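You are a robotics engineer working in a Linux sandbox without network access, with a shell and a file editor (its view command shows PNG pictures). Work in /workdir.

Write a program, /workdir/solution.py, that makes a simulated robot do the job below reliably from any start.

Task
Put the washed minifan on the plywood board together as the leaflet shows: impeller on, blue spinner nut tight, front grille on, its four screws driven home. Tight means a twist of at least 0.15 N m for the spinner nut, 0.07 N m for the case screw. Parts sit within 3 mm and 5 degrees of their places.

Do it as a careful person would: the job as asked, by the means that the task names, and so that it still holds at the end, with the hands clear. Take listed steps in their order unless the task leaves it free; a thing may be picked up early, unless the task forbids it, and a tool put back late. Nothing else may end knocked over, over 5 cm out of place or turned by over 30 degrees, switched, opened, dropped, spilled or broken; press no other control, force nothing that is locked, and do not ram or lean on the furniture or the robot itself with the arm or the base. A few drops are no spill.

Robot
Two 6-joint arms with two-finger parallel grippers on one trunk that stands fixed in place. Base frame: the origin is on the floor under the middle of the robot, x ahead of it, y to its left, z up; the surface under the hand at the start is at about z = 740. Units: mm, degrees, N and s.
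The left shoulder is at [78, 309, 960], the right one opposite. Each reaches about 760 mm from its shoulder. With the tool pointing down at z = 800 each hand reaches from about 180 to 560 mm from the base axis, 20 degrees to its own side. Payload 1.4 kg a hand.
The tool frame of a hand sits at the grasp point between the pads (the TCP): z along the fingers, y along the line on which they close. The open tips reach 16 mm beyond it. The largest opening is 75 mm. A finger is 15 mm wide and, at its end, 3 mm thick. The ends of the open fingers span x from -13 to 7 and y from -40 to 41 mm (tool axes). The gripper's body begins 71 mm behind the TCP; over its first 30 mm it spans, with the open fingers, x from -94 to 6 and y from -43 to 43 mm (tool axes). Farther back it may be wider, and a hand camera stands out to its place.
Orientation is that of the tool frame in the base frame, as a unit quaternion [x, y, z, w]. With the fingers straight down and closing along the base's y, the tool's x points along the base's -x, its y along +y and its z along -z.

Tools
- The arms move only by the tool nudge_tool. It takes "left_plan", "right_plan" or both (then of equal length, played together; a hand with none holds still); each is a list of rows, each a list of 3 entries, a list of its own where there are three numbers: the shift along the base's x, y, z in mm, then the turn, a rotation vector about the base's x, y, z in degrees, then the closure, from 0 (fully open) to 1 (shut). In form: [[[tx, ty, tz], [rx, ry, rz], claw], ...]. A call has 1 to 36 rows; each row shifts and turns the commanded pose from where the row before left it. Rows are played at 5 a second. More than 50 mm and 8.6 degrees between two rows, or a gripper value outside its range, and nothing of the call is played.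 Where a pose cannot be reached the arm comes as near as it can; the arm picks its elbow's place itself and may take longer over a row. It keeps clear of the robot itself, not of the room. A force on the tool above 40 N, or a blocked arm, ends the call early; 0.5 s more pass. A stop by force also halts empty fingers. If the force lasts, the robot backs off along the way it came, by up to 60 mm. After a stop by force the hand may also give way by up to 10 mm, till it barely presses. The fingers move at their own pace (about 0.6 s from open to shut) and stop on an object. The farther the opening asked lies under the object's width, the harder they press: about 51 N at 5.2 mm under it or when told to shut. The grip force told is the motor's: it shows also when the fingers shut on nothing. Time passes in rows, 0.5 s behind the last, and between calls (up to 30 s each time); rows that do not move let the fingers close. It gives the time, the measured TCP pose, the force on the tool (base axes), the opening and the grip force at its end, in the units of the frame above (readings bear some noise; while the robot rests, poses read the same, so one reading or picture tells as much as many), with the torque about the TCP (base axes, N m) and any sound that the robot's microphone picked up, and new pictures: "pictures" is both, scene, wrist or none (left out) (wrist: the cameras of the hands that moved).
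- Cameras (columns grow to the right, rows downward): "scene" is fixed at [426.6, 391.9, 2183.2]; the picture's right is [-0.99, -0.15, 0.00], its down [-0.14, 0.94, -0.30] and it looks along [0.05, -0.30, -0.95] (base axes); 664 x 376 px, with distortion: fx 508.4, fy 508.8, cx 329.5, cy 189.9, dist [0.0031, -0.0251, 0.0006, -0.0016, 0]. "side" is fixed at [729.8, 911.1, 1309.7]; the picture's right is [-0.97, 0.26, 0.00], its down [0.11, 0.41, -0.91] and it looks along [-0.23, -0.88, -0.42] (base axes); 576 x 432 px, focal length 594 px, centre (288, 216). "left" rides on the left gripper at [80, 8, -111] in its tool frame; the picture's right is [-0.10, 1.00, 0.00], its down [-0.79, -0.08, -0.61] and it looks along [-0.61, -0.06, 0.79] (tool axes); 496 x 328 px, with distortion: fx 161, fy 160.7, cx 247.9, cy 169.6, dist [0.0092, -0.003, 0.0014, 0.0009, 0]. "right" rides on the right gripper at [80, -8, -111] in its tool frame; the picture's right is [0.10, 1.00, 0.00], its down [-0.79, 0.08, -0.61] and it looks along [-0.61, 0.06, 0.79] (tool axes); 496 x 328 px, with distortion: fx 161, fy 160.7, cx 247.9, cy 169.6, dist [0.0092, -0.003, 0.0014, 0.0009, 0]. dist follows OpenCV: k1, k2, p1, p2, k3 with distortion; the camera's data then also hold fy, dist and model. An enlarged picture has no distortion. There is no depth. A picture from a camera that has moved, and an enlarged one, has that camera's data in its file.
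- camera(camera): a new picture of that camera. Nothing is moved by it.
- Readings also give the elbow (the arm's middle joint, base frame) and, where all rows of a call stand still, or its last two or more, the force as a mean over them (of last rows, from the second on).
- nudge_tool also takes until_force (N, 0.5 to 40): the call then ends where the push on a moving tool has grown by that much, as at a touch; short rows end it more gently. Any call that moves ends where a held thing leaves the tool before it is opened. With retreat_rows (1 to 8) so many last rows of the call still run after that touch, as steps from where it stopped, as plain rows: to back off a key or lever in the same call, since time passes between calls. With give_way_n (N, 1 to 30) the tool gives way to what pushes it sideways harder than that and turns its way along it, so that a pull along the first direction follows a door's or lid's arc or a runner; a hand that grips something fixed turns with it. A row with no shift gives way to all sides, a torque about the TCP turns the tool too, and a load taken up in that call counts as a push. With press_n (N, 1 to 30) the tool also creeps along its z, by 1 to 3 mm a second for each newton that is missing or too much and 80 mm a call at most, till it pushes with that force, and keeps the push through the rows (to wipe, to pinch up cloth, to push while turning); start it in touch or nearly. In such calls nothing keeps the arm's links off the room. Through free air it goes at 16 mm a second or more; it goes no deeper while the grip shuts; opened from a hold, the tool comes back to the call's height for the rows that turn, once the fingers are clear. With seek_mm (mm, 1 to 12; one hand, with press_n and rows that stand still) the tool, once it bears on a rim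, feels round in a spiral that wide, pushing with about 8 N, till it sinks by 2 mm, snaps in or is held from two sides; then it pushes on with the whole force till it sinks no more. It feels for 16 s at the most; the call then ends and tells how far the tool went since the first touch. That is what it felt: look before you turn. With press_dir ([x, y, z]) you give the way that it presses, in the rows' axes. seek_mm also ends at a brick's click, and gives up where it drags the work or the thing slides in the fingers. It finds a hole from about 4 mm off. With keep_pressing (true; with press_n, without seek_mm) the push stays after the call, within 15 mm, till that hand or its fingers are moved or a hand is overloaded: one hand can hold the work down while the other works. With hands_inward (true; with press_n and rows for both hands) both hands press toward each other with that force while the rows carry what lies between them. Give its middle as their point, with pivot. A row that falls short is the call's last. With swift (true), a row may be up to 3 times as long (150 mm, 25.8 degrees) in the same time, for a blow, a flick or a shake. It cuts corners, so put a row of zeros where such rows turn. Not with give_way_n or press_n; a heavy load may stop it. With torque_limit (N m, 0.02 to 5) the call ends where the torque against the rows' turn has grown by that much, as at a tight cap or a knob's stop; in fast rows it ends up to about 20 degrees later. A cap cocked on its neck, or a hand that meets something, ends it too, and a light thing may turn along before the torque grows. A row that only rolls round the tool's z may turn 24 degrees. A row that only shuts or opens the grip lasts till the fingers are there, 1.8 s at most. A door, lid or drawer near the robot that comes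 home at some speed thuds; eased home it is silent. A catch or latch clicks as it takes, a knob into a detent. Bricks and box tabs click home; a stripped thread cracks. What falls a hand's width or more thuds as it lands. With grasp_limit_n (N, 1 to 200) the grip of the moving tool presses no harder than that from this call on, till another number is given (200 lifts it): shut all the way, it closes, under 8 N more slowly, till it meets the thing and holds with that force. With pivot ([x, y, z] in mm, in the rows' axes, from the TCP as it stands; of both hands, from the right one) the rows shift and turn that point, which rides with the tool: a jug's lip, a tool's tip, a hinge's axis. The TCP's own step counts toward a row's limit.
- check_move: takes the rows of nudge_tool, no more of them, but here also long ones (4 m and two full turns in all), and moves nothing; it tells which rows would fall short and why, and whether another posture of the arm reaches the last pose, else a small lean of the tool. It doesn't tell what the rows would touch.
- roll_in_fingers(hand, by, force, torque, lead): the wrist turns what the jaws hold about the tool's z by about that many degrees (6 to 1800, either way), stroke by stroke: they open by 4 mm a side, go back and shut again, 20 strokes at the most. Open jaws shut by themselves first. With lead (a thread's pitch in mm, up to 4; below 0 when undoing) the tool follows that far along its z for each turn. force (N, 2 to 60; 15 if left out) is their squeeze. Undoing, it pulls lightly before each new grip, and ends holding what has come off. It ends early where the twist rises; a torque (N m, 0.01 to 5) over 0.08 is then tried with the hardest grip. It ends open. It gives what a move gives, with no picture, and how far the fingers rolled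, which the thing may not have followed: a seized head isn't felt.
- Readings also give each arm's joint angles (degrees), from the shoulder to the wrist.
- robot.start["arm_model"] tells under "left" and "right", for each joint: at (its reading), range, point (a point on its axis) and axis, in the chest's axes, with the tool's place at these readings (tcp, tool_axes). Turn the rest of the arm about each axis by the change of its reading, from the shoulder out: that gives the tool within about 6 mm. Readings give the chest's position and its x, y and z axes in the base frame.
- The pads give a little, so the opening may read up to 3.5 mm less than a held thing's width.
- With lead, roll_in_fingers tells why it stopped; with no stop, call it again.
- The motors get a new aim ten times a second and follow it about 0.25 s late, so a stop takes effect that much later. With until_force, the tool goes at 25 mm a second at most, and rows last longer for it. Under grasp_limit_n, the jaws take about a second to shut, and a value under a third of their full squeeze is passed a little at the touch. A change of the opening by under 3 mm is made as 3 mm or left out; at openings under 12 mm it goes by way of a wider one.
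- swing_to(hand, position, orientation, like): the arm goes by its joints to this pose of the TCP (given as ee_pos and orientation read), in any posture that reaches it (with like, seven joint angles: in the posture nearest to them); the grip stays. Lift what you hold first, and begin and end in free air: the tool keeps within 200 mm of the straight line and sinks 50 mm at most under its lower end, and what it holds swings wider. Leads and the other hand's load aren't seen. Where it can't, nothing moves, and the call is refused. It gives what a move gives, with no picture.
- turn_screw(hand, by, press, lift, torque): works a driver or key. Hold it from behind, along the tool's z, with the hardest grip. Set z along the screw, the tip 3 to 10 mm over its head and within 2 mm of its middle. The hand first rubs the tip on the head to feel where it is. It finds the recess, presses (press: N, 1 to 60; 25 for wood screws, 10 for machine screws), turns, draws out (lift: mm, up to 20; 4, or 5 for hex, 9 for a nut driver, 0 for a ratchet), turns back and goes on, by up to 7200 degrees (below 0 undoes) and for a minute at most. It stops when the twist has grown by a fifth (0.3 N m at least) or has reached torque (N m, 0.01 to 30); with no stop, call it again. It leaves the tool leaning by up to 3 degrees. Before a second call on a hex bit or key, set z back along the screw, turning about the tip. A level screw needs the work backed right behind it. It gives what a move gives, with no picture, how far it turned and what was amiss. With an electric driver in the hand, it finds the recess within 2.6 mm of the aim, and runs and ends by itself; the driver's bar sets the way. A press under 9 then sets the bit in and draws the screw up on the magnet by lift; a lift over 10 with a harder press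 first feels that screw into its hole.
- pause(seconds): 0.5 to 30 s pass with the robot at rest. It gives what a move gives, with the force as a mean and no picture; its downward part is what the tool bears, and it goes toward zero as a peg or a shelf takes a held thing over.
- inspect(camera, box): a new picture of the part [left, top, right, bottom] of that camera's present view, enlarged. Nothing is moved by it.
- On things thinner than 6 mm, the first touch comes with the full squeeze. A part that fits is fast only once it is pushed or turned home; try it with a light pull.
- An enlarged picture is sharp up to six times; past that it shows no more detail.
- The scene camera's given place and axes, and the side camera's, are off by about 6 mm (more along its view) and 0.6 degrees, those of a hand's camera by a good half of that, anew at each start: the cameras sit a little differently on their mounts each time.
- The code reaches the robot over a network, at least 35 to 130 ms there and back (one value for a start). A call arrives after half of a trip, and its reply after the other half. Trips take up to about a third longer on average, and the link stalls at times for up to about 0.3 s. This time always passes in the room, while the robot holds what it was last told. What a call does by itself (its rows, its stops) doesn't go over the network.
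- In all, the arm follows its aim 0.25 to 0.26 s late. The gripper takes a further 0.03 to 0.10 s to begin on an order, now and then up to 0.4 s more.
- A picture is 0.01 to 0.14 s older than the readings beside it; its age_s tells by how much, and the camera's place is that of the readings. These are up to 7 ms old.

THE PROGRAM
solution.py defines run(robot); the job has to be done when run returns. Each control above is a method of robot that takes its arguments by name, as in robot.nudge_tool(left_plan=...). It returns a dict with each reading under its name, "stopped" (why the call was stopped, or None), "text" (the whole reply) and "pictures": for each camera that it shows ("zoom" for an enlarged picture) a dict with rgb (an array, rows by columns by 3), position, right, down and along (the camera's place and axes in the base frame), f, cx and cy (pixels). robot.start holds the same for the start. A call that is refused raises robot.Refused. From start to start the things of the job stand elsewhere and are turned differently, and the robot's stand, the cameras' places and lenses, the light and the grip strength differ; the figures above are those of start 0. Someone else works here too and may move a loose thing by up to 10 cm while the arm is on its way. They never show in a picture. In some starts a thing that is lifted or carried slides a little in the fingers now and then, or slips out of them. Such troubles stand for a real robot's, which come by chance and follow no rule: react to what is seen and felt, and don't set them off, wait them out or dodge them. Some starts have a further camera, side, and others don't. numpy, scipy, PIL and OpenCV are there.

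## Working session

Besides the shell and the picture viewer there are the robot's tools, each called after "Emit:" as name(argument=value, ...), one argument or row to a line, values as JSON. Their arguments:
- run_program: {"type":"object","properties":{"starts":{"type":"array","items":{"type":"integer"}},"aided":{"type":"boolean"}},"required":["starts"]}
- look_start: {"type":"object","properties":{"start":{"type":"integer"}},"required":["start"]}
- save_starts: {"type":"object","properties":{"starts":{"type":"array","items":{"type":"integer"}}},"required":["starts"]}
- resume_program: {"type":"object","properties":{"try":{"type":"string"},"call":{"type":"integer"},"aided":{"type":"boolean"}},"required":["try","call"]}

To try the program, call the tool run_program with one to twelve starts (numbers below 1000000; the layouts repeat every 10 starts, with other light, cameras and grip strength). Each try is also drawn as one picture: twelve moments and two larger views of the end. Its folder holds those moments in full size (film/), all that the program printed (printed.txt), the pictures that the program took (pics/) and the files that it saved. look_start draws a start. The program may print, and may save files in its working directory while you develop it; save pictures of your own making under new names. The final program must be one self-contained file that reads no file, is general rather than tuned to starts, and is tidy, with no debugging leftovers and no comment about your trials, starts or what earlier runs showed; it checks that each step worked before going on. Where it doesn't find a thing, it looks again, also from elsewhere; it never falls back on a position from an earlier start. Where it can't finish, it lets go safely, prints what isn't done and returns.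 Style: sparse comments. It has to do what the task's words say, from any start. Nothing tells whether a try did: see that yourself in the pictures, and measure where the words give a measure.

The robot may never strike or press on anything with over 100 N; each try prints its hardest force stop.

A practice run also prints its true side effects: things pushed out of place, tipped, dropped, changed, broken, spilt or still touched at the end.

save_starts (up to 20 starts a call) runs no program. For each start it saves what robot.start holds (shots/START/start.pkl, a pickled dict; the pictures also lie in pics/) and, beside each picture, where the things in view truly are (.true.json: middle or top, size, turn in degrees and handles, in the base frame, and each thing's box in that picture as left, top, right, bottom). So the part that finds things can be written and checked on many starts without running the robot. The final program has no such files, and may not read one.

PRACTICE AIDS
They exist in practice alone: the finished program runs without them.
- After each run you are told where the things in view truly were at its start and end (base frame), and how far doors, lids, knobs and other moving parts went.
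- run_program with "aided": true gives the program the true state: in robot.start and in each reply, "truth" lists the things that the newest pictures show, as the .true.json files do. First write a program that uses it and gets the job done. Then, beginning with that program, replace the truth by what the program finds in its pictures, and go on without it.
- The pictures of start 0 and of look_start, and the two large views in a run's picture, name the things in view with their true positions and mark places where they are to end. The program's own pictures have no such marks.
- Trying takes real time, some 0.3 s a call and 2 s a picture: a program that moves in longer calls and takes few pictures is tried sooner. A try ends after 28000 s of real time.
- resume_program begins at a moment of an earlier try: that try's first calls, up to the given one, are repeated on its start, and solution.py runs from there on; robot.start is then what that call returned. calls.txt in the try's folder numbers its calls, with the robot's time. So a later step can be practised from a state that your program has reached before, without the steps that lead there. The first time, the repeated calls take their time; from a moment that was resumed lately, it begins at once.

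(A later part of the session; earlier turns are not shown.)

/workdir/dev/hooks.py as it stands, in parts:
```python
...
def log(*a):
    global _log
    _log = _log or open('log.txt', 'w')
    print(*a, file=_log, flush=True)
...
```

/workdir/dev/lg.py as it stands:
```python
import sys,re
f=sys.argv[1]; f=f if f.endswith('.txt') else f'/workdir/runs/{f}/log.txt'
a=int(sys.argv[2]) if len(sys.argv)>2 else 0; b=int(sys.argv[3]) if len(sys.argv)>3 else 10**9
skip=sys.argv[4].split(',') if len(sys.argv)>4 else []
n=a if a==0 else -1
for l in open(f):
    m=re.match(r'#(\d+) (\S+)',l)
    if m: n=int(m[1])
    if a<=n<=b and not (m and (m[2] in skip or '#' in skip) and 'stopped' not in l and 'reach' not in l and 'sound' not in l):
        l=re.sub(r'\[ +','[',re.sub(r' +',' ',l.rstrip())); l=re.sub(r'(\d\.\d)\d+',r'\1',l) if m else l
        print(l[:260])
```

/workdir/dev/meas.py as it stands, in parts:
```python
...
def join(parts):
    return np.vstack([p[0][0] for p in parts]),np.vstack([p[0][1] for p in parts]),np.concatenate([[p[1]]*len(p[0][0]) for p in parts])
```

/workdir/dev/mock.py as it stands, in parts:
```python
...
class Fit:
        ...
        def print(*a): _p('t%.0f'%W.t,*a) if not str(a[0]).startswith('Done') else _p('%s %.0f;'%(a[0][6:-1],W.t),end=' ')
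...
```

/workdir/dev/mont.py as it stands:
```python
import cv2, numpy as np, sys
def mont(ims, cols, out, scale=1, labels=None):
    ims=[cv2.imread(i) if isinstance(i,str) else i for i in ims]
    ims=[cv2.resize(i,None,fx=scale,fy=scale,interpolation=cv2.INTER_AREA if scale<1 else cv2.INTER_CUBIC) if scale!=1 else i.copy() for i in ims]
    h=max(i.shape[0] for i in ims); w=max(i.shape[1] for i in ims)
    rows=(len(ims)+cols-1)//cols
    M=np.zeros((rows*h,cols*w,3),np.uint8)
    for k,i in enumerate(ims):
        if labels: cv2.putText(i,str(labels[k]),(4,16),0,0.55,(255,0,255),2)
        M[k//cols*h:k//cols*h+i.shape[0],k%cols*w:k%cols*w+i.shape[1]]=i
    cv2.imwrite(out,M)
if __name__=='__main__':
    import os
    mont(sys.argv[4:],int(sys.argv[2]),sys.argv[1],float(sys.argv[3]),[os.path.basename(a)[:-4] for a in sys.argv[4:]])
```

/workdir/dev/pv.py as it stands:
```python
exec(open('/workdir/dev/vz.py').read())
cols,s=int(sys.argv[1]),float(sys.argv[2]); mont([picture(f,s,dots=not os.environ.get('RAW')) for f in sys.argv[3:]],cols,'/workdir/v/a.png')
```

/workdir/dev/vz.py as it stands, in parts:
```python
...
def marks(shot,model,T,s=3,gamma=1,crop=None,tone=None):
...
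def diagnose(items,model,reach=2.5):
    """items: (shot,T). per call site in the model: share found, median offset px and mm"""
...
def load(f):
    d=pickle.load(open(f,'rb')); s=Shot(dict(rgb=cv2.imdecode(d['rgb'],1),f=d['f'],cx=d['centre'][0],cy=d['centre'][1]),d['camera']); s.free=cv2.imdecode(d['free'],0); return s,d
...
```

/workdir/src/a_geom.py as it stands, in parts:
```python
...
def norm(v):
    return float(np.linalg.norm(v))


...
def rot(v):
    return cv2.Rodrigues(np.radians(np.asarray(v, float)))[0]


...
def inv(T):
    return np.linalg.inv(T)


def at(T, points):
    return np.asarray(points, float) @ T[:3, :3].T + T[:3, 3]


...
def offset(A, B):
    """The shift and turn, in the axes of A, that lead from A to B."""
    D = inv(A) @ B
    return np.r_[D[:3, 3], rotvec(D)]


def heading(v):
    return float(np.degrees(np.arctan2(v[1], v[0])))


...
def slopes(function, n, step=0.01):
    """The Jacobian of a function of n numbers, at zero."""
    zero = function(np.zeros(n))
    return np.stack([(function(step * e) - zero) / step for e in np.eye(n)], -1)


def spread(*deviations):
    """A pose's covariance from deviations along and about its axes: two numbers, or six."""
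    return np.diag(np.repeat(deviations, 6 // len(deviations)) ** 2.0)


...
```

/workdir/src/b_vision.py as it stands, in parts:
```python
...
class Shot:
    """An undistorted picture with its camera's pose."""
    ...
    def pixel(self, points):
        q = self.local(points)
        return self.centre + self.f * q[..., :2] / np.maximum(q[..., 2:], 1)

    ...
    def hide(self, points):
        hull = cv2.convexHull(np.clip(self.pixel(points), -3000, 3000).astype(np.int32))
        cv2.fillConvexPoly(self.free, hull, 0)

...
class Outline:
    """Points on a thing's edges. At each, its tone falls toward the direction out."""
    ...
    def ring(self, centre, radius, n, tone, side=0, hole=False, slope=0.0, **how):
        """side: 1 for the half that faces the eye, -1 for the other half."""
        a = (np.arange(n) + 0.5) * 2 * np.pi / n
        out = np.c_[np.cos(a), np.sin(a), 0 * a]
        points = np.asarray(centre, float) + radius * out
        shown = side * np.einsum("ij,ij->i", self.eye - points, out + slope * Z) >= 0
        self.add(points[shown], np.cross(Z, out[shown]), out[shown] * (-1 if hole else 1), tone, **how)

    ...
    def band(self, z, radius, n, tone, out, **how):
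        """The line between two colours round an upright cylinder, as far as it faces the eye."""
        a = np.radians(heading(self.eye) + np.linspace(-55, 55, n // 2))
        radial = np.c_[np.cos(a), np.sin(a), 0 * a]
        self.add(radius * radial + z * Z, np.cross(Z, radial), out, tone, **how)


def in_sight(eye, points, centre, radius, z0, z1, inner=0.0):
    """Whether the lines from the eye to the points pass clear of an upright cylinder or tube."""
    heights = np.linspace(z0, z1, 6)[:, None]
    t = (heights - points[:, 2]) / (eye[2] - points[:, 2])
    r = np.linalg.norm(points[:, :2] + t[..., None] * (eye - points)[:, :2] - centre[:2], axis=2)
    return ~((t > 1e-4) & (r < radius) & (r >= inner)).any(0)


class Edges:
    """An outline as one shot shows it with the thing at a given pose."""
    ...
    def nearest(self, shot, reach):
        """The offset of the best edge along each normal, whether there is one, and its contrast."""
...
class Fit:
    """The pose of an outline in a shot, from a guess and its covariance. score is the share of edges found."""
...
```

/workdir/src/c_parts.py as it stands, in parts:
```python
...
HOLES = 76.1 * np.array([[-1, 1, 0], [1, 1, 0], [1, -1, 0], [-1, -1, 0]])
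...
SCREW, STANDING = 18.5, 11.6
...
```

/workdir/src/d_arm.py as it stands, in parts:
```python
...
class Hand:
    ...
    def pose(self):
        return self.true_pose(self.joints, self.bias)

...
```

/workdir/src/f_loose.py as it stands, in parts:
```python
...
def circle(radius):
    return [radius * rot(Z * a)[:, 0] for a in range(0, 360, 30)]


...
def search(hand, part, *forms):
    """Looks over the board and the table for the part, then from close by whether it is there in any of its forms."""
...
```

View /workdir/v/a.png

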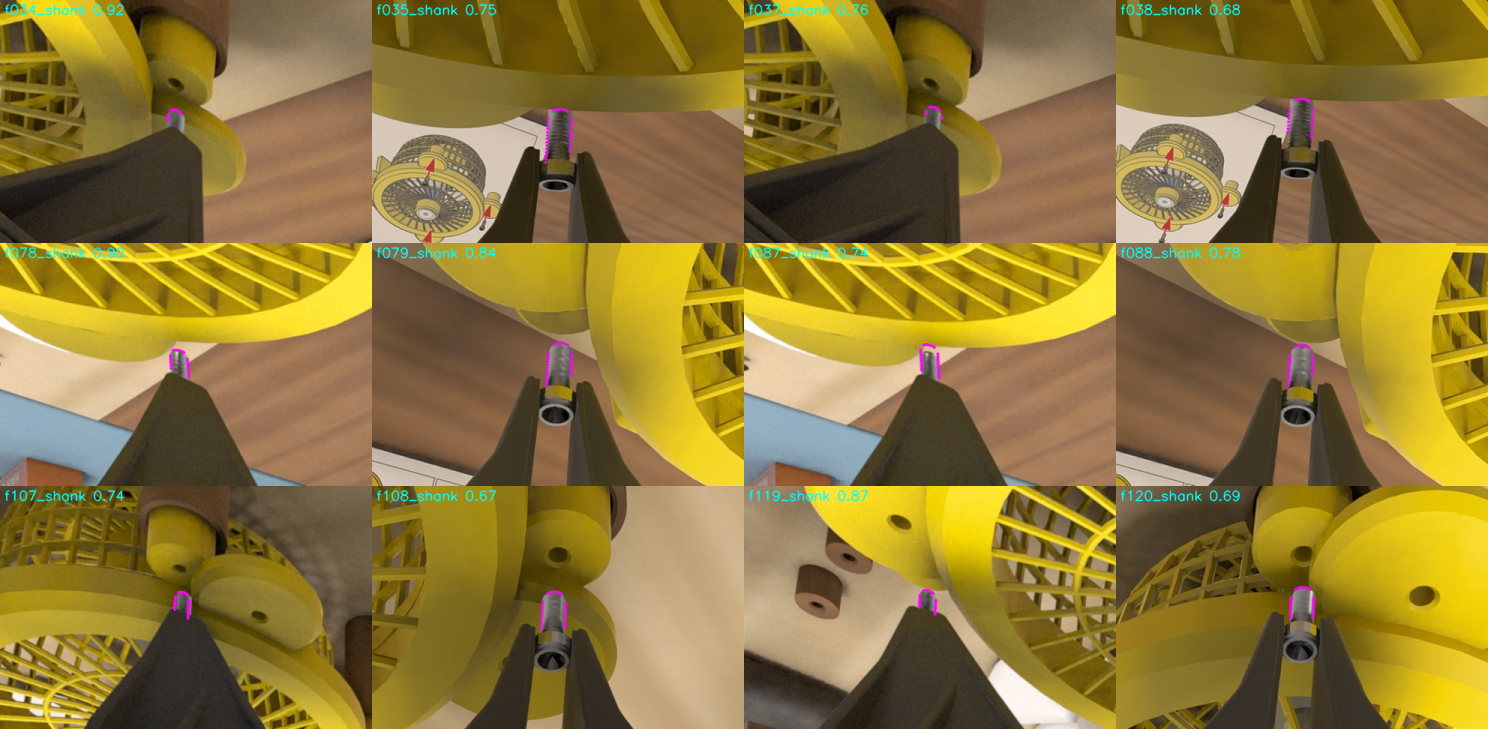

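```bash
cd /workdir; python3 dev/lg.py 034_start7 48 72 | cut -c1-200; for n in 0 1 2 3 4 6 8 9 10 13; do echo -n "$n: "; grep "_grille score" runs/034_start$n/log.txt | awk '{printf "%s ", $3}' | cut -c1-200; echo; done; grep "_grille score" runs/034_start7/log.txt | awk '{printf "%s ", $3}'
```

```text
#49 travel t82.0 l at [-244.6 -49.5 86.4] err [0.5 0.3 -0.3] [-0.0 0.3 0.1] F [0.7 -0.5 1.3] M [0.0, 0.0, 0.0] gap 75.0 0.1
 f021_grille score 0.69 n 390 off [1.91 -2.02 -1.54 0.26 -0.28 -4.12] 0.2s
 f022_grille score 0.68 n 385 off [0.7 -2.63 -1.56 0.22 -0.32 -9.15] 0.2s
 f023_grille score 0.68 n 391 off [-0.81 -2.65 -1.4 -0.11 -0.31 -4.68] 0.2s
>> search t82 grille [555.36 173.51 771.26] on board [-253.58 -2.85 -68.84] -12.351932147939149 [('front gri', [([552.0, 173.0, 773.0], -102.0, 0)])]
#52 travel t85.6 l at [-252.8 -8.6 -10.2] err [-0.6 -0.5 1.2] [-0.1 -0.0 0.2] F [-0.5 -0.1 0.4] M [0.0, 0.0, 0.0] gap 66.0 0.0
 f024_grille score 0.79 n 241 off [0.62 1.16 1.34 0.09 -0.27 0.15] 0.1s
#54 take t87.5 l at [-252.9 -10.3 -45.1 ] err [-1.3 -0.6 0.0] [-0.1 0.1 0.2] F [0.2 -0.2 1. ] M [0.0, 0.0, 0.0] gap 66.0 0.1
#55 settle t88.3 l at [-254.0 -9.2 -45.5] err [-0. 0.1 -0.3] [0.1 -0.0 -0.1] F [-3. 1.5 0.9] M [-0.0, -0.0, 0.0] gap 66.0 0.0
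 f025_grille score 0.74 n 242 off [0.03 0.36 0.28 -0.04 -0.09 0.1 ] 0.1s
#57 take t90.2 l at [-253.6 -8.8 -45.7] err [0.3 -0.3 -0.5] [0.1 -0.0 -0.1] F [0.6 -0.1 -0.2] M [0.0, -0.0, 0.0] gap 41.0 32.5
#58 take t91.8 l at [-253.5 -10.3 -24.3] err [-1.3 0.2 -3.6] [0.1 0.5 -0.1 ] F [-0.8 -1.1 -2.6] M [0.0, -0.0, -0.0] gap 41.0 31.5
>> take t92 grille True 41.0 [14.49 0.05 31.86]
#59 travel t95.3 l at [-2.0 -4.3 68.8] err [0.4 0.4 2.2] [0.2 0.1 -0.5] F [-0.3 0.4 -0.2] M [0.0, 0.0, 0.0] gap 41.0 32.3
 f026_grille score 0.65 n 239 off [0.04 0.6 0.71 -0.05 0.08 -1.25] 0.1s
>> in_hand grille True [14.6 -0.09 30.95] [-0.54 -0. -0.84]
 f027_cage score 0.00 n 0 off [0. 0. 0. -0. 0. -0.] 0.1s
#62 settle t96.8 l at [-1.4 -3.9 44.3] err [0.2 0.0 0.3] [-0.0 -0.4 -0.0] F [0. -0.5 -0.1] M [0.0, 0.0, 0.0] gap 41.0 32.7
#63 set_on t99.2 l at [-1.1 -4.2 37.1] err [-0.1 -0.0 7.1] [-0.6 -0.5 -0.2] F [1. 3.8 11.7] M [-0.6, 0.4, -0.4] gap 41.2 32.3
#64 set_on t102.5 l at [-0.9 -3.3 34.9] err [0.7 -0.4 4.9] [-0.2 -1.0 -0.8] F [-3.3 2.4 5.2] M [-0.0, 0.1, -0.1] gap 41.0 32.7
>> set_on t102 grille True [0.37 1.45 1.08] tilt 0.9311824483896854
#65 release t103.3 l at [-0.6 -3.3 35.9] err [-0.1 -0.2 2. ] [-0.2 -0.4 -0.1] F [1.4 -0.8 4.3] M [0.0, 0.2, -0.2] gap 41.0 31.9
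#66 release t104.3 l at [-0.5 -2.1 35.8] err [1.0 -0.6 1.9 ] [-0.4 -0.8 0.0] F [1.2 -0.5 2.6] M [-0.0, 0.0, -0.0] gap 66.0 0.1
#67 release t106.2 l at [0.6 -0.1 80.3] err [1.9 -1.5 -0.4] [-0.6 -0.7 0.1] F [4.9 -2.9 1.1] M [0.0, 0.0, -0.0] gap 66.0 0.1
#69 travel t108.5 l at [-22.8 -60.9 136.2 ] err [0.5 0.4 -0.2] [0.1 -0.4 0.3] F [0.9 -1.7 0.8] M [0.0, -0.0, -0.0] gap 75.0 0.2
 f028_grille score 0.71 n 332 off [1.22 2.31 2.35 -0.13 0.13 -0.27] 0.4s
>> on_cage t108 True [1.22 2.31 2.35 -0.13 0.13 -0.27] [('front gri', [([500.0, -73.0, 854.0], -118.0, 0)]), ('motor cag', [([506.0, -74.0, 797.0], -102.0, 0)])]
#71 travel t114.5 l at [-471.3 -295.1 170.8] err [-0.6 1.3 0.0] [-0.1 0.3 0.0] F [1.7 -0.6 1. ] M [0.0, -0.0, 0.0] gap 75.0 0.1
>> put_grille t114 call 71
0: 0.70 0.84 0.69 0.84 0.69 0.58 0.85 0.86 0.91 0.69 0.89 0.90 0.64 0.89 0.89 0.90 0.52 0.86 0.87 0.87 0.85 0.89 0.84 0.89 0.90 0.91 0.82 0.71 0.82 0.80 0.80 0.81 0.85 0.81 0.80 

1: 0.70 0.82 0.69 0.79 0.73 0.62 0.83 0.86 0.91 0.74 0.90 0.84 0.53 0.89 0.89 0.83 0.90 0.90 0.82 0.80 0.85 0.71 0.85 0.85 0.69 0.70 0.85 0.83 0.84 0.85 0.86 0.83 0.84 

2: 0.66 0.63 0.87 0.88 0.89 0.87 0.86 0.82 0.89 0.64 0.93 0.93 0.92 0.93 0.87 0.90 0.84 0.86 0.55 0.86 0.86 0.85 0.85 0.78 0.86 0.81 0.79 0.78 0.80 0.82 0.81 0.85 0.86 0.84 0.86 0.83 0.86 0.83 0.87 0.83 

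3: 0.66 0.65 0.68 0.80 0.72 0.75 0.71 0.71 0.70 0.70 0.70 0.71 0.76 0.87 0.65 0.65 0.91 0.88 0.88 0.82 0.87 0.88 0.90 0.70 0.90 0.91 0.92 0.90 0.88 0.88 0.90 0.87 0.89 0.88 0.89 0.84 0.57 0.64 0.85 0.85 

4: 0.72 0.89 0.68 0.87 0.83 0.78 0.85 0.85 0.89 0.79 0.86 0.90 0.90 0.89 0.90 0.83 0.53 0.88 0.84 0.88 0.91 0.89 0.86 0.87 0.88 0.83 0.74 0.72 0.75 0.84 0.73 0.86 0.84 0.85 0.87 0.85 0.71 0.65 0.72 0.85 

6: 0.68 0.87 0.63 0.89 0.86 0.80 0.87 0.84 0.88 0.61 0.90 0.88 0.92 0.64 0.86 0.87 0.86 0.87 0.87 0.86 0.87 0.88 0.84 0.55 0.84 0.54 0.56 0.79 0.80 0.81 0.80 0.78 0.79 0.81 0.82 0.81 0.80 0.79 0.74 0.83 

8: 0.72 0.72 0.85 0.83 0.73 0.65 0.84 0.86 0.90 0.83 0.91 0.82 0.87 0.82 0.83 0.91 0.83 0.87 0.82 0.83 0.63 0.91 0.91 0.86 0.55 0.85 0.89 0.84 0.89 0.89 0.84 0.70 0.86 0.86 0.87 0.86 0.84 0.84 0.86 0.84 

9: 0.62 0.85 0.66 0.88 0.79 0.78 0.67 0.84 0.87 0.88 0.62 0.89 0.61 0.85 0.83 0.86 0.86 0.84 0.48 0.55 0.83 0.84 0.49 0.52 0.83 0.74 0.80 0.82 0.76 0.75 0.74 0.73 0.78 0.81 0.82 0.82 0.79 0.76 0.73 0.76 

10: 0.68 0.69 0.80 0.77 0.71 0.67 0.82 0.81 0.89 0.66 0.87 0.86 0.55 0.83 0.80 

13: 0.62 0.59 0.85 0.87 0.85 0.69 0.83 0.83 0.87 0.59 0.89 0.88 0.78 0.77 0.84 0.82 0.84 0.84 0.77 0.69 0.72 

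0.69 0.68 0.68 0.79 0.74 0.65 0.71 0.67 0.88 0.62 0.90 0.85 0.60 0.85 0.86 0.89 0.90 0.90 0.90 0.90 0.87 0.88 0.87 0.81 0.76 0.82 0.79 0.82 0.79 0.47 0.45 0.44 0.75 0.52 0.50 0.78 0.57 0.71 0.54 0.58 0.62 0.62 0.65 0.72 0.70 
```

```bash
cd /workdir; cat dev/vz.py; python3 - <<'E'
import re
out=[]
for n in (0,1,3):
    last=[]
    for l in open(f'/workdir/runs/034_start{n}/log.txt'):
        m=re.search(r'(f\d+_shank)',l)
        if m: last=(last+[f'/workdir/runs/034_start{n}/{m[1]}.pkl'])[-2:]
        if l.startswith('>> set_in'): out+=last
open('/tmp/fs','w').write(' '.join(out[:16]))
E
python3 dev/pv.py 4 0.9 $(cat /tmp/fs)
```

```text
import sys,json,pickle,glob,os,time
sys.path.insert(0,'/workdir/dev')
from mont import mont
for f in sorted(glob.glob('/workdir/src/*.py')): exec(compile(open(f).read(),f,'exec'))
np.set_printoptions(precision=2,suppress=True,linewidth=170)
def overlay(shot,items,s=1.5,gamma=1):
    im=np.ascontiguousarray((255*(shot.rgb[...,::-1]/255)**gamma).astype(np.uint8)); im[shot.free==0]//=2
    im=cv2.resize(im,None,fx=s,fy=s,interpolation=cv2.INTER_CUBIC)
    for (model,T),col in zip(items,[(255,0,255),(255,255,0),(0,0,255)]):
        for u,v in (Edges(shot,model,T).pixel+.5)*s-.5: cv2.circle(im,(int(u*16),int(v*16)),14,col,-1,cv2.LINE_AA,4)
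    return im
def marks(shot,model,T,s=3,gamma=1,crop=None,tone=None):
    im=np.ascontiguousarray((255*(shot.rgb[...,::-1]/255)**gamma).astype(np.uint8))
    if tone: im=cv2.cvtColor(cv2.normalize(shot.tone(tone),None,0,255,cv2.NORM_MINMAX).astype(np.uint8),cv2.COLOR_GRAY2BGR)
    im[shot.free==0]//=2
    im=cv2.resize(im,None,fx=s,fy=s,interpolation=cv2.INTER_CUBIC); e=Edges(shot,model,T)
    if len(e.points)<1: return im
    a,f,g=e.nearest(shot,2)
    for (u,v),k,w in zip((e.pixel+.5)*s-.5,f,a): cv2.circle(im,(int(u*16),int(v*16)),20,(0,0,255) if not k else (0,200,0) if abs(w)<.8 else (255,0,255),-1,cv2.LINE_AA,4)
    if crop is not None:
        lo=np.maximum((e.pixel.min(0)-crop)*s,0).astype(int); hi=((e.pixel.max(0)+crop)*s).astype(int); im=im[lo[1]:hi[1],lo[0]:hi[0]]
    return np.ascontiguousarray(im)
def diagnose(items,model,reach=2.5):
    """items: (shot,T). per call site in the model: share found, median offset px and mm"""
    import inspect, collections
    acc=collections.defaultdict(list)
    for shot,T in items:
        o=Outline(at(inv(T),shot.camera[:3,3])); sites=[]; add=o.add
        def spy(*a,**k):
            f=sys._getframe(1)
            while 'b_vision' in f.f_code.co_filename: f=f.f_back
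            sites.append((f.f_code.co_filename,f.f_lineno)); add(*a,**k)
        o.add=spy; model(o)
        for site,part in zip(sites,o.parts):
            if len(part[0])==0: continue
            e=Edges(shot,lambda q:q.parts.append(part),T)
            if len(e.points)==0: continue
            a,f,g=e.nearest(shot,reach); d=shot.local(at(T,e.points))[:,2]/shot.f
            acc[site]+=list(zip(a,f,g,a*d))
    import linecache
    for site,v in sorted(acc.items()):
        v=np.array(v); k=v[:,1]>0
        if k.any(): print('%4d found %.2f px %5.2f mm %5.2f mad %.2f con %.2f |'%(len(v),k.mean(),np.median(v[k,0]),np.median(v[k,3]),np.median(abs(v[k,0]-np.median(v[k,0]))),np.median(v[k,2])),linecache.getline(*site).strip()[:80])
def load(f):
    d=pickle.load(open(f,'rb')); s=Shot(dict(rgb=cv2.imdecode(d['rgb'],1),f=d['f'],cx=d['centre'][0],cy=d['centre'][1]),d['camera']); s.free=cv2.imdecode(d['free'],0); return s,d
def picture(f,s=1,gamma=.8,dots=True):
    shot,d=load(f); im=np.ascontiguousarray((255*(shot.rgb[...,::-1]/255)**gamma).astype(np.uint8))
    im=cv2.resize(im,None,fx=s,fy=s,interpolation=cv2.INTER_CUBIC if s>=1 else cv2.INTER_AREA)
    if dots:
        for u,v in (d.get('pixel',np.zeros((0,2)))+.5)*s-.5: cv2.circle(im,(int(u*16),int(v*16)),12,(255,0,255),-1,cv2.LINE_AA,4)
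    cv2.putText(im,f.split('start')[-1][:-4]+' %.2f'%d.get('score',0),(4,14),0,.45,(255,255,0),1,cv2.LINE_AA)
    return im
```

View /workdir/v/a.png

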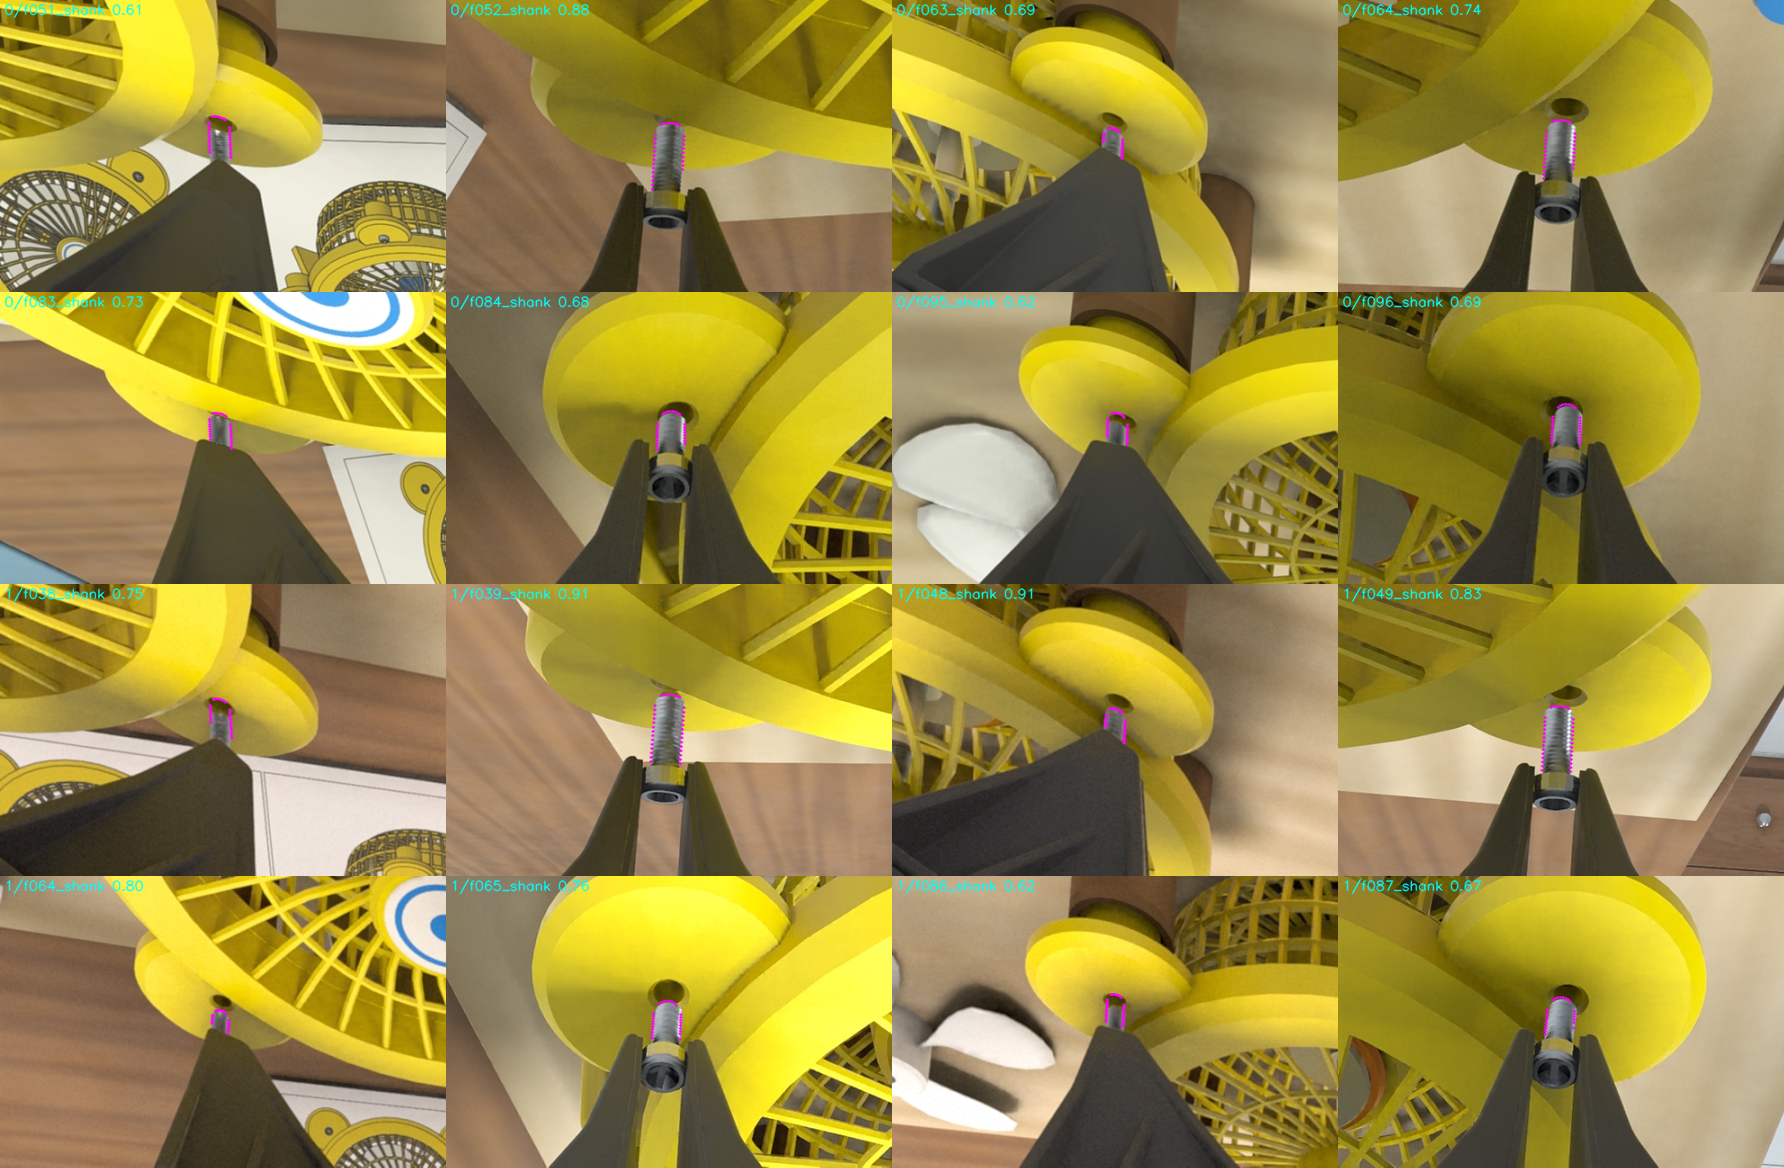

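```bash
cd /workdir; python3 dev/lg.py 034_start1 217 226 | cut -c1-210; echo; python3 dev/lg.py 034_start3 223 232 | cut -c1-210; echo;  python3 dev/lg.py 034_start0 131 140 | grep -v ">>"| cut -c1-210; python3 dev/lg.py 034_start0 265 280 | cut -c1-210;
```

```text
#217 hover t280.4 r at [76.7 -75.7 36.5] err [0.0 0.0 -0.1 ] [-0.1 -0.0 0.0] F [0.1 0.4 0.5] M [-0.0, -0.0, 0.0] gap 7.7 57.0
 f085_grille score 0.83 n 210 off [-0.18 -1.49 0.04 -0. -0.02 0.35] 0.1s
 f086_shank score 0.62 n 32 off [0.32 0.9 -3.93 0.21 -0.41 -0. ] 0.1s
>> find_tip left (array([0.19, 0.76, -0.62]), array([-0.05, 0.44, 8.95]), array([0.01, 0. , 1. ])) arm [0.26 1.34 12.88] TRUE [(array([0.06, -7.38, 17. ]), -140.0, 3)]
 f087_shank score 0.67 n 23 off [-0.5 0.03 0.55 0.7 1.01 -0. ] 0.1s
>> find_tip right (array([-0.62, -0.03, -0.78]), array([0.76, 1.32, 13.43]), array([-0.02, 0.01, 1. ])) arm [0.26 1.34 12.88] TRUE [(array([0.06, -7.38, 17. ]), -140.0, 3)]
>> correct 3.04 [-0.81 0.68 10.11] [4.01 1.32 30.31] [-0.17 -0.01 -0.99]
>> hover t280 [-0.81 0.68 10.11]
#221 set_in t283.3 r at [77.6 -76.2 26.7] err [-0.2 0.0 2.3] [0.0 0.2 -0.0] F [0.1 0. 2.4] M [-0.0, -0.0, 0.0] gap 7.7 57.0
>> set_in t283 True [76.1 -76.1] [0.17 -0.3 0.3 ] [0.1 0. 2.4] [(array([0.06, -7.38, 8. ]), -140.0, 4)]
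#223 release t284.3 r at [77.6 -76.2 27.0] err [-0.0 -0.0 1.3 ] [0.0 -0.1 -0. ] F [2.2 1.6 2.6] M [-0.0, -0.0, 0.0] gap 7.7 57.3
#224 release t285.3 r at [79.6 -76.3 26.7] err [-1.6 -1.2 1.2 ] [-0.2 0.3 0.3] F [-0.1 0.2 1. ] M [-0.0, 0.0, 0.0] gap 13.6 0.0 heard: thud
#225 release t287.4 r at [80.3 -76.0 69.4] err [-0.3 -0.8 -2.4] [0.2 -0.1 0.0] F [0. -0.1 -0.8] M [0.0, -0.0, 0.0] gap 13.6 0.1 heard: thud, thud, thud
#226 travel t291.0 l at [-162.6 -486.6 172.1] err [-1.3 0.4 0.7] [-0.0 0.2 0.3] F [-1.1 -1.1 -1.1] M [0.0, -0.0, 0.0] gap 74.5 0.0
>> stand_screw t291 True []

#223 hover t307.2 r at [-71.5 73.8 34.3] err [0.8 0.5 -1.8] [0.1 -0.1 -0.1] F [-0.7 -1. 0.8] M [-0.0, 0.0, -0.0] gap 7.7 59.9
 f076_grille score 0.88 n 103 off [1. 0.7 0.64 -0. 0.04 -0. ] 0.1s
 f077_shank score 0.62 n 24 off [-0.62 0.36 -1.32 0.06 4.77 0. ] 0.1s
>> find_tip left (array([0.68, 0.39, -0.62]), array([-0.61, -0.23, 9.99]), array([-0.04, 0.07, 1. ])) arm [-0.65 0.48 11.3 ] TRUE [(array([0.63, -6.69, 15. ]), -72.0, 1)]
 f078_shank score 0.59 n 29 off [1.64 -1.06 2.13 -0.53 -0.46 -0. ] 0.1s
>> find_tip right None arm [-0.65 0.48 11.3 ] TRUE [(array([0.63, -6.69, 15. ]), -72.0, 1)]
>> correct 1.39 [-0.52 -0.16 10.07] [13.76 1.47 24.44] [-0.63 0. -0.78]
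>> hover t307 [-0.52 -0.16 10.07]
#227 set_in t310.0 r at [-71.7 73.5 25.0] err [-0.2 0.3 2.8] [0.1 -0.0 -0.2 ] F [-4.3 -1.4 2.8] M [-0.0, 0.0, 0.0] gap 7.7 59.9
>> set_in t310 True [-76.1 76.1] [-0.41 -0.23 0.87] [-4.3 -1.4 2.8] [(array([0.63, -6.69, 7. ]), -72.0, 1)]
#229 release t310.9 r at [-71.5 73.5 25.8] err [-0.0 -0.2 1.8 ] [0.0 -0.1 -0.0] F [-0.1 0.5 2.2] M [-0.0, 0.0, -0.0] gap 7.7 59.7
#230 release t311.9 r at [-71.0 73.8 25.6] err [0.2 -0.7 1.6 ] [0.0 -0.1 -0.0] F [-1.2 -0.7 0.3] M [-0.0, -0.0, -0.0] gap 13.8 0.0
#231 release t313.9 r at [-70.9 73.8 70.9] err [0.1 -0.2 0.3 ] [0.1 0.0 0.0] F [-0.6 -0.7 -0.4] M [-0.0, -0.0, 0.0] gap 13.8 0.1
#232 travel t317.7 l at [-492.5 -197.2 169.6] err [3.4 0.8 1.8] [0.0 -0.5 -0.3] F [0.7 -0.3 0.5] M [-0.0, -0.0, 0.0] gap 74.7 0.0
>> stand_screw t318 True [([585.0, 26.0, 850.0], -53.0, 80)]

#131 hover t181.1 r at [-71.9 74.4 38.3] err [0.2 -0.0 0.3] [-0.0 -0.1 -0.0] F [5.6 1.1 0.4] M [-0.0, 0.0, 0.0] gap 7.6 50.7
 f050_grille score 0.89 n 128 off [-0.18 -1.06 0.87 0.05 0.03 0.03] 0.1s
 f051_shank score 0.61 n 34 off [-0.9 0.6 -2.94 0.12 0.14 -0. ] 0.1s
 f052_shank score 0.88 n 31 off [-2.13 -0.54 2.28 0.02 2.66 -0. ] 0.1s
#135 set_in t184.0 r at [-72.3 74.1 25.5] err [0.1 0.5 1.6] [-0.0 -0.0 -0.0] F [-4.1 -1.1 3.3] M [-0.0, 0.0, 0.0] gap 7.6 50.5
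#137 release t184.8 r at [-72.3 74.2 25.8] err [0.0 -0.1 1.3 ] [-0.0 0.1 0.0] F [-3.9 -0.8 1.6] M [-0.0, -0.0, 0.0] gap 7.6 51.1
#138 release t186.1 r at [-72.5 74.6 24.8] err [0.4 -0.2 0.3 ] [-0.0 0.1 0.0] F [-3. -0.7 1.1] M [0.0, 0.0, 0.0] gap 13.7 0.0
#139 release t187.8 r at [-73. 75.0 68.6] err [0.6 -0.0 -1.2] [-0.0 0.1 0.1] F [-4.5 -1.6 -1.6] M [0.0, -0.0, 0.0] gap 13.7 0.0
#140 travel t192.4 l at [-219.0 -514.8 167.1 ] err [2.3 -0.1 -1.7 ] [0.0 -0.3 -0.2] F [1.2 0.8 -1. ] M [0.0, -0.0, -0.0] gap 74.9 0.0
#265 travel t316.3 r at [76.4 23.3 167.5] err [1.3 -0.6 0.6] [-0.2 0.0 0.1 ] F [-2.1 -1. -1.1] M [-0.0, -0.0, -0.0] gap 74.5 0.1
 f107_grille score 0.85 n 357 off [0.57 1.91 -0.71 0.12 -0.22 -0.13] 0.3s
 f108_head_on_ear score 0.52 n 80 off [-2.35 -2.24 0.2 0.02 -0.25 0. ] 0.1s
 f109_head_on_ear score 0.67 n 80 off [-0.68 -0.71 -1.37 0.13 -0.17 0. ] 0.1s
 f110_head_on_ear score 0.39 n 80 off [-2.62 -2.58 0.77 0.17 -0.13 0. ] 0.1s
 f111_head_on_ear score 0.63 n 80 off [-0.02 -1.8 0.34 -0.03 0.04 0. ] 0.1s
>> find_heads t316 [(array([4.54, -2.28, 19.7 ]), [([610.0, -84.0, 850.0], -149.0, 7)]), (array([0.82, -1. , 14.73]), [([501.0, -185.0, 846.0], -150.0, 0)]), (None, [([399.0, -71.0, 847.0], -148.0, 14)]), (arra
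#273 travel t320.6 r at [-66.2 70.1 67.8] err [-0.6 0.9 2.1] [0.1 -0.0 0.3] F [-0.1 -1. 0.3] M [-0.0, -0.0, -0.0] gap 15.8 0.2
 f112_head_on_ear score 0.27 n 80 off [-3.71 -1.71 0.03 0.04 -0.05 0. ] 0.1s
>> take t321 screw False 15.8 None
#276 travel t323.1 r at [-67.4 -77.9 58.1] err [-1.3 -1.7 -3.7] [0.1 0.0 -0.2] F [2.3 1.1 -0.1] M [0.0, -0.0, 0.0] gap 15.8 0.0
 f113_head_on_ear score 0.52 n 80 off [-1.24 0.87 1.77 -0.13 0.15 0. ] 0.1s
>> take t323 screw False 15.8 None
#279 travel t326.9 r at [233.4 -47.3 161.9] err [2.6 1.6 -0.0] [-0.2 -0.2 0.3] F [1.1 0.5 -0.2] M [0.0, 0.0, 0.0] gap 74.5 0.0
```

```bash
cd /workdir; cat > dev/t62.py <<'E'
exec(open('/workdir/dev/vz.py').read())
import re
def items(run,starts):
    for n in starts:
        D=f'/workdir/runs/{run}_start{n}/'; fan={}
        L=open(D+'log.txt').read().split('>> put_grille')[-1].split('\n')
        for i,l in enumerate(L):
            m=re.search(r'(f\d+_(shank|grille)) score (\S+) n (\d+)',l)
            if not m: continue
            s,d=load(D+m[1]+'.pkl'); side=d['meta']['side']
            if m[2]=='grille': fan[side]=d['pose'] if float(m[3])>=.6 and int(m[4])>=100 else d['guess']
            else:
                F=fan[side]; p=at(inv(F),d['guess'][:3,3]); hole=HOLES[np.linalg.norm(HOLES-p,axis=1).argmin()]
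                yield dict(n=n,name=m[1],shot=s,d=d,fan=F,hole=hole,side=side,E=F@pose(hole,rot(Z*heading(hole))),line=L[i+1])
if __name__=='__main__':
    I=list(items('034',[0,1,2,3,4,6,8,9,10,13])); print(len(I))
    for it in I: it['shot']=(it['shot'].rgb.astype(np.uint8),it['shot'].free,it['shot'].f,it['shot'].centre,it['shot'].camera); it['d']={k:v for k,v in it['d'].items() if k not in('rgb','free')}
    pickle.dump(I,open('/tmp/ears.pkl','wb'))
E
python3 dev/t62.py; cat > dev/t63.py <<'E'
exec(open('/workdir/dev/vz.py').read())
I=pickle.load(open('/tmp/ears.pkl','rb'))
def sh(it):
    rgb,free,f,c,cam=it['shot']; s=Shot(dict(rgb=rgb,f=f,cx=c[0],cy=c[1]),cam); s.free=free.copy(); return s
def ear0(o):
    axis=-norm(HOLES[0])*X
    past=lambda p: in_sight(o.eye,p,axis,98,3,14)&(np.linalg.norm((p-axis)[:,:2],axis=1)>101)
    o.ring(5*Z,2.9,24,'light',hole=True,keep=past,weight=3)
    o.ring(3*Z,26,72,'yellow',side=-1,keep=past)
    o.ring(-2*Z,26,72,'light',side=1,keep=past,signed=False,weight=.1)
if __name__=='__main__':
    ims=[]
    for n,name in [(0,'f063'),(1,'f048'),(1,'f065'),(0,'f064'),(1,'f038'),(1,'f039')]:
        it=next(i for i in I if i['n']==n and i['name'][:4]==name); s=sh(it); s.hide(at(it['d']['pose'],[p+z*Z for p in circle(3) for z in (0,18)]))
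        f=Fit(s,ear0,it['E'],spread(2,.1),3); print(f.score,offset(it['E'],f.pose)); s.free[:]=1
        im=marks(s,ear0,f.pose,2.2); c=(s.pixel(at(f.pose,3*Z))*2.2).astype(int); im=cv2.copyMakeBorder(im,300,300,300,300,0); ims.append(im[c[1]+40:c[1]+540,c[0]-10:c[0]+610])
    mont(ims,3,'/workdir/v/a.png')
E
python3 dev/t63.py
```

```text
362
0.8726145641178181 [ 1.05  1.11  0.08  0.   -0.01 -0.  ]
0.8538872665829675 [ 1.58  1.42 -0.98 -0.01 -0.01 -0.  ]
0.921344443223323 [-0.24  0.01  0.59  0.01  0.01 -0.  ]
0.7438939374149689 [ 0.09 -0.04  0.59  0.   -0.   -0.  ]
0.6688603693841094 [ 0.54 -0.42  1.11 -0.01 -0.01  0.  ]
0.5420628425244572 [ 0.55  1.38  1.11 -0.   -0.01  0.  ]
```

View /workdir/v/a.png

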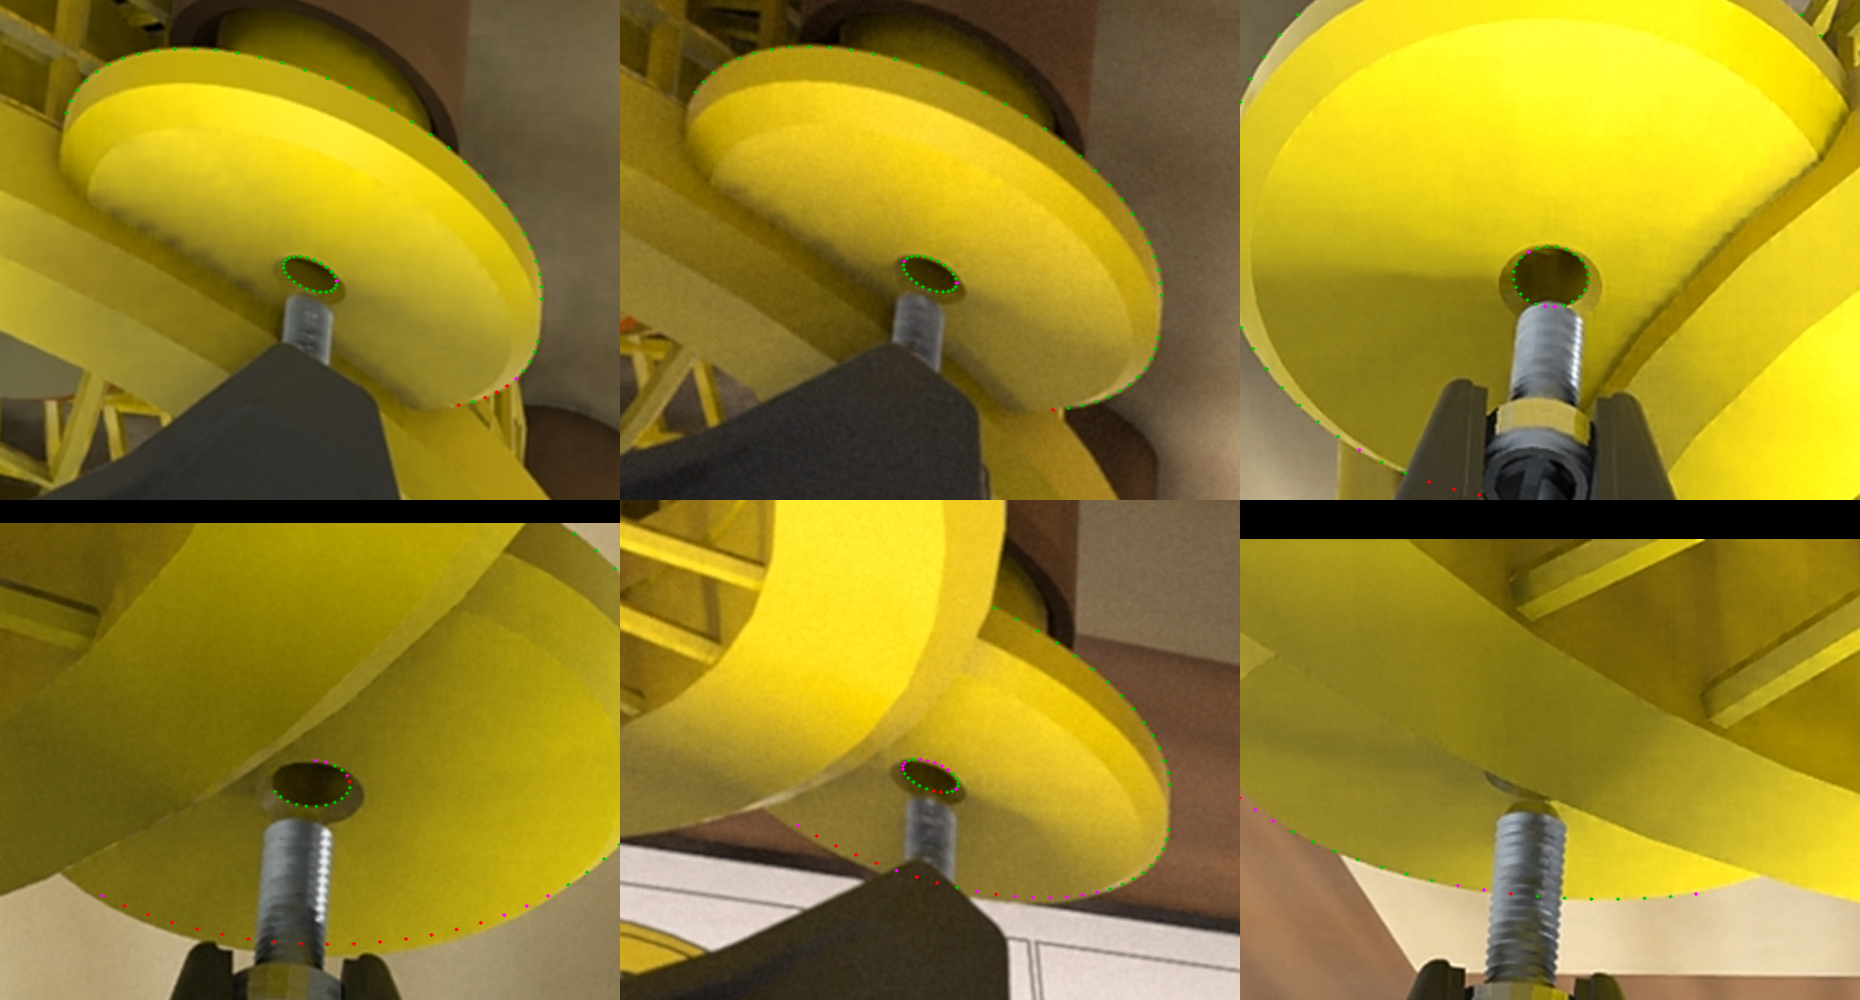

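```bash
cd /workdir; cat > dev/t64.py <<'E'
exec(open('/workdir/dev/t63.py').read().split("if __name__")[0])
def mk(P):
    def ear(o):
        axis=-norm(HOLES[0])*X
        past=lambda p: in_sight(o.eye,p,axis,97,3,14)&(np.linalg.norm((p-axis)[:,:2],axis=1)>101)
        o.ring(P[0]*Z,P[1],24,'light',hole=True,side=-1,keep=past,weight=2)
        o.ring(5*Z,P[2],24,'light',hole=True,side=1,keep=past)
        o.ring(P[3]*Z,P[4],72,'yellow',side=1,slope=1.2,keep=past,signed=False)
        o.ring(5*Z,P[5],72,'yellow',keep=past,signed=False)
        o.ring(P[6]*Z,P[4],72,'yellow',side=1,keep=past,signed=False)
        o.ring(axis+P[7]*Z,P[8],200,'yellow',hole=True)
    return ear
def bundle(mk,P,S,rounds=(6,5,4,3,2.5,2,2),sd=2):
    P=np.array(P,float); n=len(P)
    for reach in rounds:
        A=np.eye(n)*1e-2; b=np.zeros(n); keepers=[]; res=[]
        for s,T,T0 in S:
            e=Edges(s,mk(P),T[0])
            if len(e.points)<15: continue
            a,f,c=e.nearest(s,reach); w=f*np.tanh(abs(c)/.1)/(1+(a/(reach/3))**2)
            Jt=slopes(lambda x:(s.pixel(at(T[0],e.points+x))*e.normal).sum(1),3); Jp=[]
            for k in range(n):
                o=Outline(at(inv(T[0]),s.camera[:3,3])); mk(P+1e-3*np.eye(n)[k])(o); q=np.concatenate([p[0] for p in o.parts]); j=np.linalg.norm(q[None]-e.points[:,None],axis=2).argmin(1); dq=q[j]-e.points; dq[np.linalg.norm(dq,axis=1)>.01]=0
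                Jp.append((dq*1e3*Jt).sum(1))
            Jp=np.array(Jp).T; H=Jt.T@(w[:,None]*Jt)+np.eye(3)/sd**2; g=Jt.T@(w*a)-offset(T0,T[0])[:3]/sd**2; C=Jp.T@(w[:,None]*Jt)
            A+=Jp.T@(w[:,None]*Jp)-C@inv(H)@C.T; b+=Jp.T@(w*a)-C@inv(H)@g; keepers.append((T,H,g,C)); res+=list(a[f])
        dP=np.linalg.solve(A,b); P+=dP
        for T,H,g,C in keepers: T[0]=T[0]@pose(inv(H)@(g-C.T@dP))
        print(reach,P,'mad %.2f'%np.median(np.abs(res)))
    return P
if __name__=='__main__':
    P=[4,2.9,3.9,2.5,26,22.5,-1.5,15,79.8]; S=[]
    for it in I[::4]:
        s=sh(it); s.hide(at(it['d']['pose'],[p+z*Z for p in circle(3.3) for z in (0,18)]))
        f=Fit(s,mk(P),it['E'],spread(1.5,.05),3)
        if f.score>.4: S.append((s,[f.pose],it['E']))
    print(len(S)); P=bundle(mk,P,S,(6,6,5,5,4,4,3,3,2.5,2,2)); diagnose([(s,T[0]) for s,T,_ in S],mk(P))
E
OMP_NUM_THREADS=1 python3 dev/t64.py
```

```text
89
6 [ 4.01  2.82  3.85  1.99 26.07 23.04 -2.96 14.13 79.81] mad 0.76
6 [ 3.98  2.88  3.86  1.92 26.08 23.12 -3.1  13.98 79.82] mad 0.30
5 [ 3.97  2.89  3.89  1.92 26.08 23.13 -3.11 13.95 79.83] mad 0.28
5 [ 3.98  2.88  3.89  1.92 26.09 23.13 -3.12 13.94 79.83] mad 0.27
4 [ 3.98  2.89  3.9   1.93 26.09 23.13 -3.11 13.95 79.84] mad 0.27
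4 [ 3.99  2.89  3.91  1.93 26.1  23.12 -3.1  13.96 79.85] mad 0.26
3 [ 4.    2.89  3.91  1.94 26.1  23.12 -3.09 13.97 79.85] mad 0.25
3 [ 4.    2.89  3.91  1.95 26.1  23.12 -3.09 13.98 79.85] mad 0.24
2.5 [ 4.01  2.89  3.91  1.95 26.11 23.11 -3.09 13.98 79.86] mad 0.23
2 [ 4.02  2.9   3.92  1.96 26.11 23.11 -3.08 13.99 79.86] mad 0.23
2 [ 4.02  2.89  3.92  1.96 26.11 23.11 -3.08 14.   79.86] mad 0.22
 392 found 1.00 px -0.00 mm -0.00 mad 0.12 con 0.38 | o.ring(P[0]*Z,P[1],24,'light',hole=True,side=-1,keep=past,weight=2)
 558 found 0.98 px  0.05 mm  0.01 mad 0.32 con 0.41 | o.ring(5*Z,P[2],24,'light',hole=True,side=1,keep=past)
2476 found 0.97 px  0.01 mm  0.00 mad 0.16 con 0.30 | o.ring(P[3]*Z,P[4],72,'yellow',side=1,slope=1.2,keep=past,signed=False)
3202 found 0.73 px -0.01 mm -0.00 mad 0.27 con 0.08 | o.ring(5*Z,P[5],72,'yellow',keep=past,signed=False)
1263 found 0.99 px -0.02 mm -0.01 mad 0.18 con 0.39 | o.ring(P[6]*Z,P[4],72,'yellow',side=1,keep=past,signed=False)
2708 found 0.85 px -0.03 mm -0.01 mad 0.31 con 0.18 | o.ring(axis+P[7]*Z,P[8],200,'yellow',hole=True)
```

```bash
cd /workdir; cat > dev/t65.py <<'E'
exec(open('/workdir/dev/t63.py').read().split("if __name")[0])
ims=[]; rng=np.random.default_rng(1)
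R=[i for i in I if i['side']=='right']; L=[i for i in I if i['side']=='left']
for it in [R[k] for k in rng.choice(len(R),8,False)]+[L[k] for k in rng.choice(len(L),8,False)]:
    s=sh(it); s.free[:]=1; k=3.2 if it['side']=='right' else 4.5
    im=marks(s,lambda o:(o.band(0,1.9,16,'metal',-Z),o.ring(SCREW*Z,2.85,12,'light',hole=True)),it['d']['pose'],k); c=(s.pixel(at(it['d']['pose'],6*Z))*k).astype(int); im=cv2.copyMakeBorder(im,300,300,300,300,0); ims.append(im[c[1]+80:c[1]+520,c[0]+190:c[0]+410])
mont(ims,8,'/workdir/v/a.png')
E
python3 dev/t65.py
```

```text
(no output)
```

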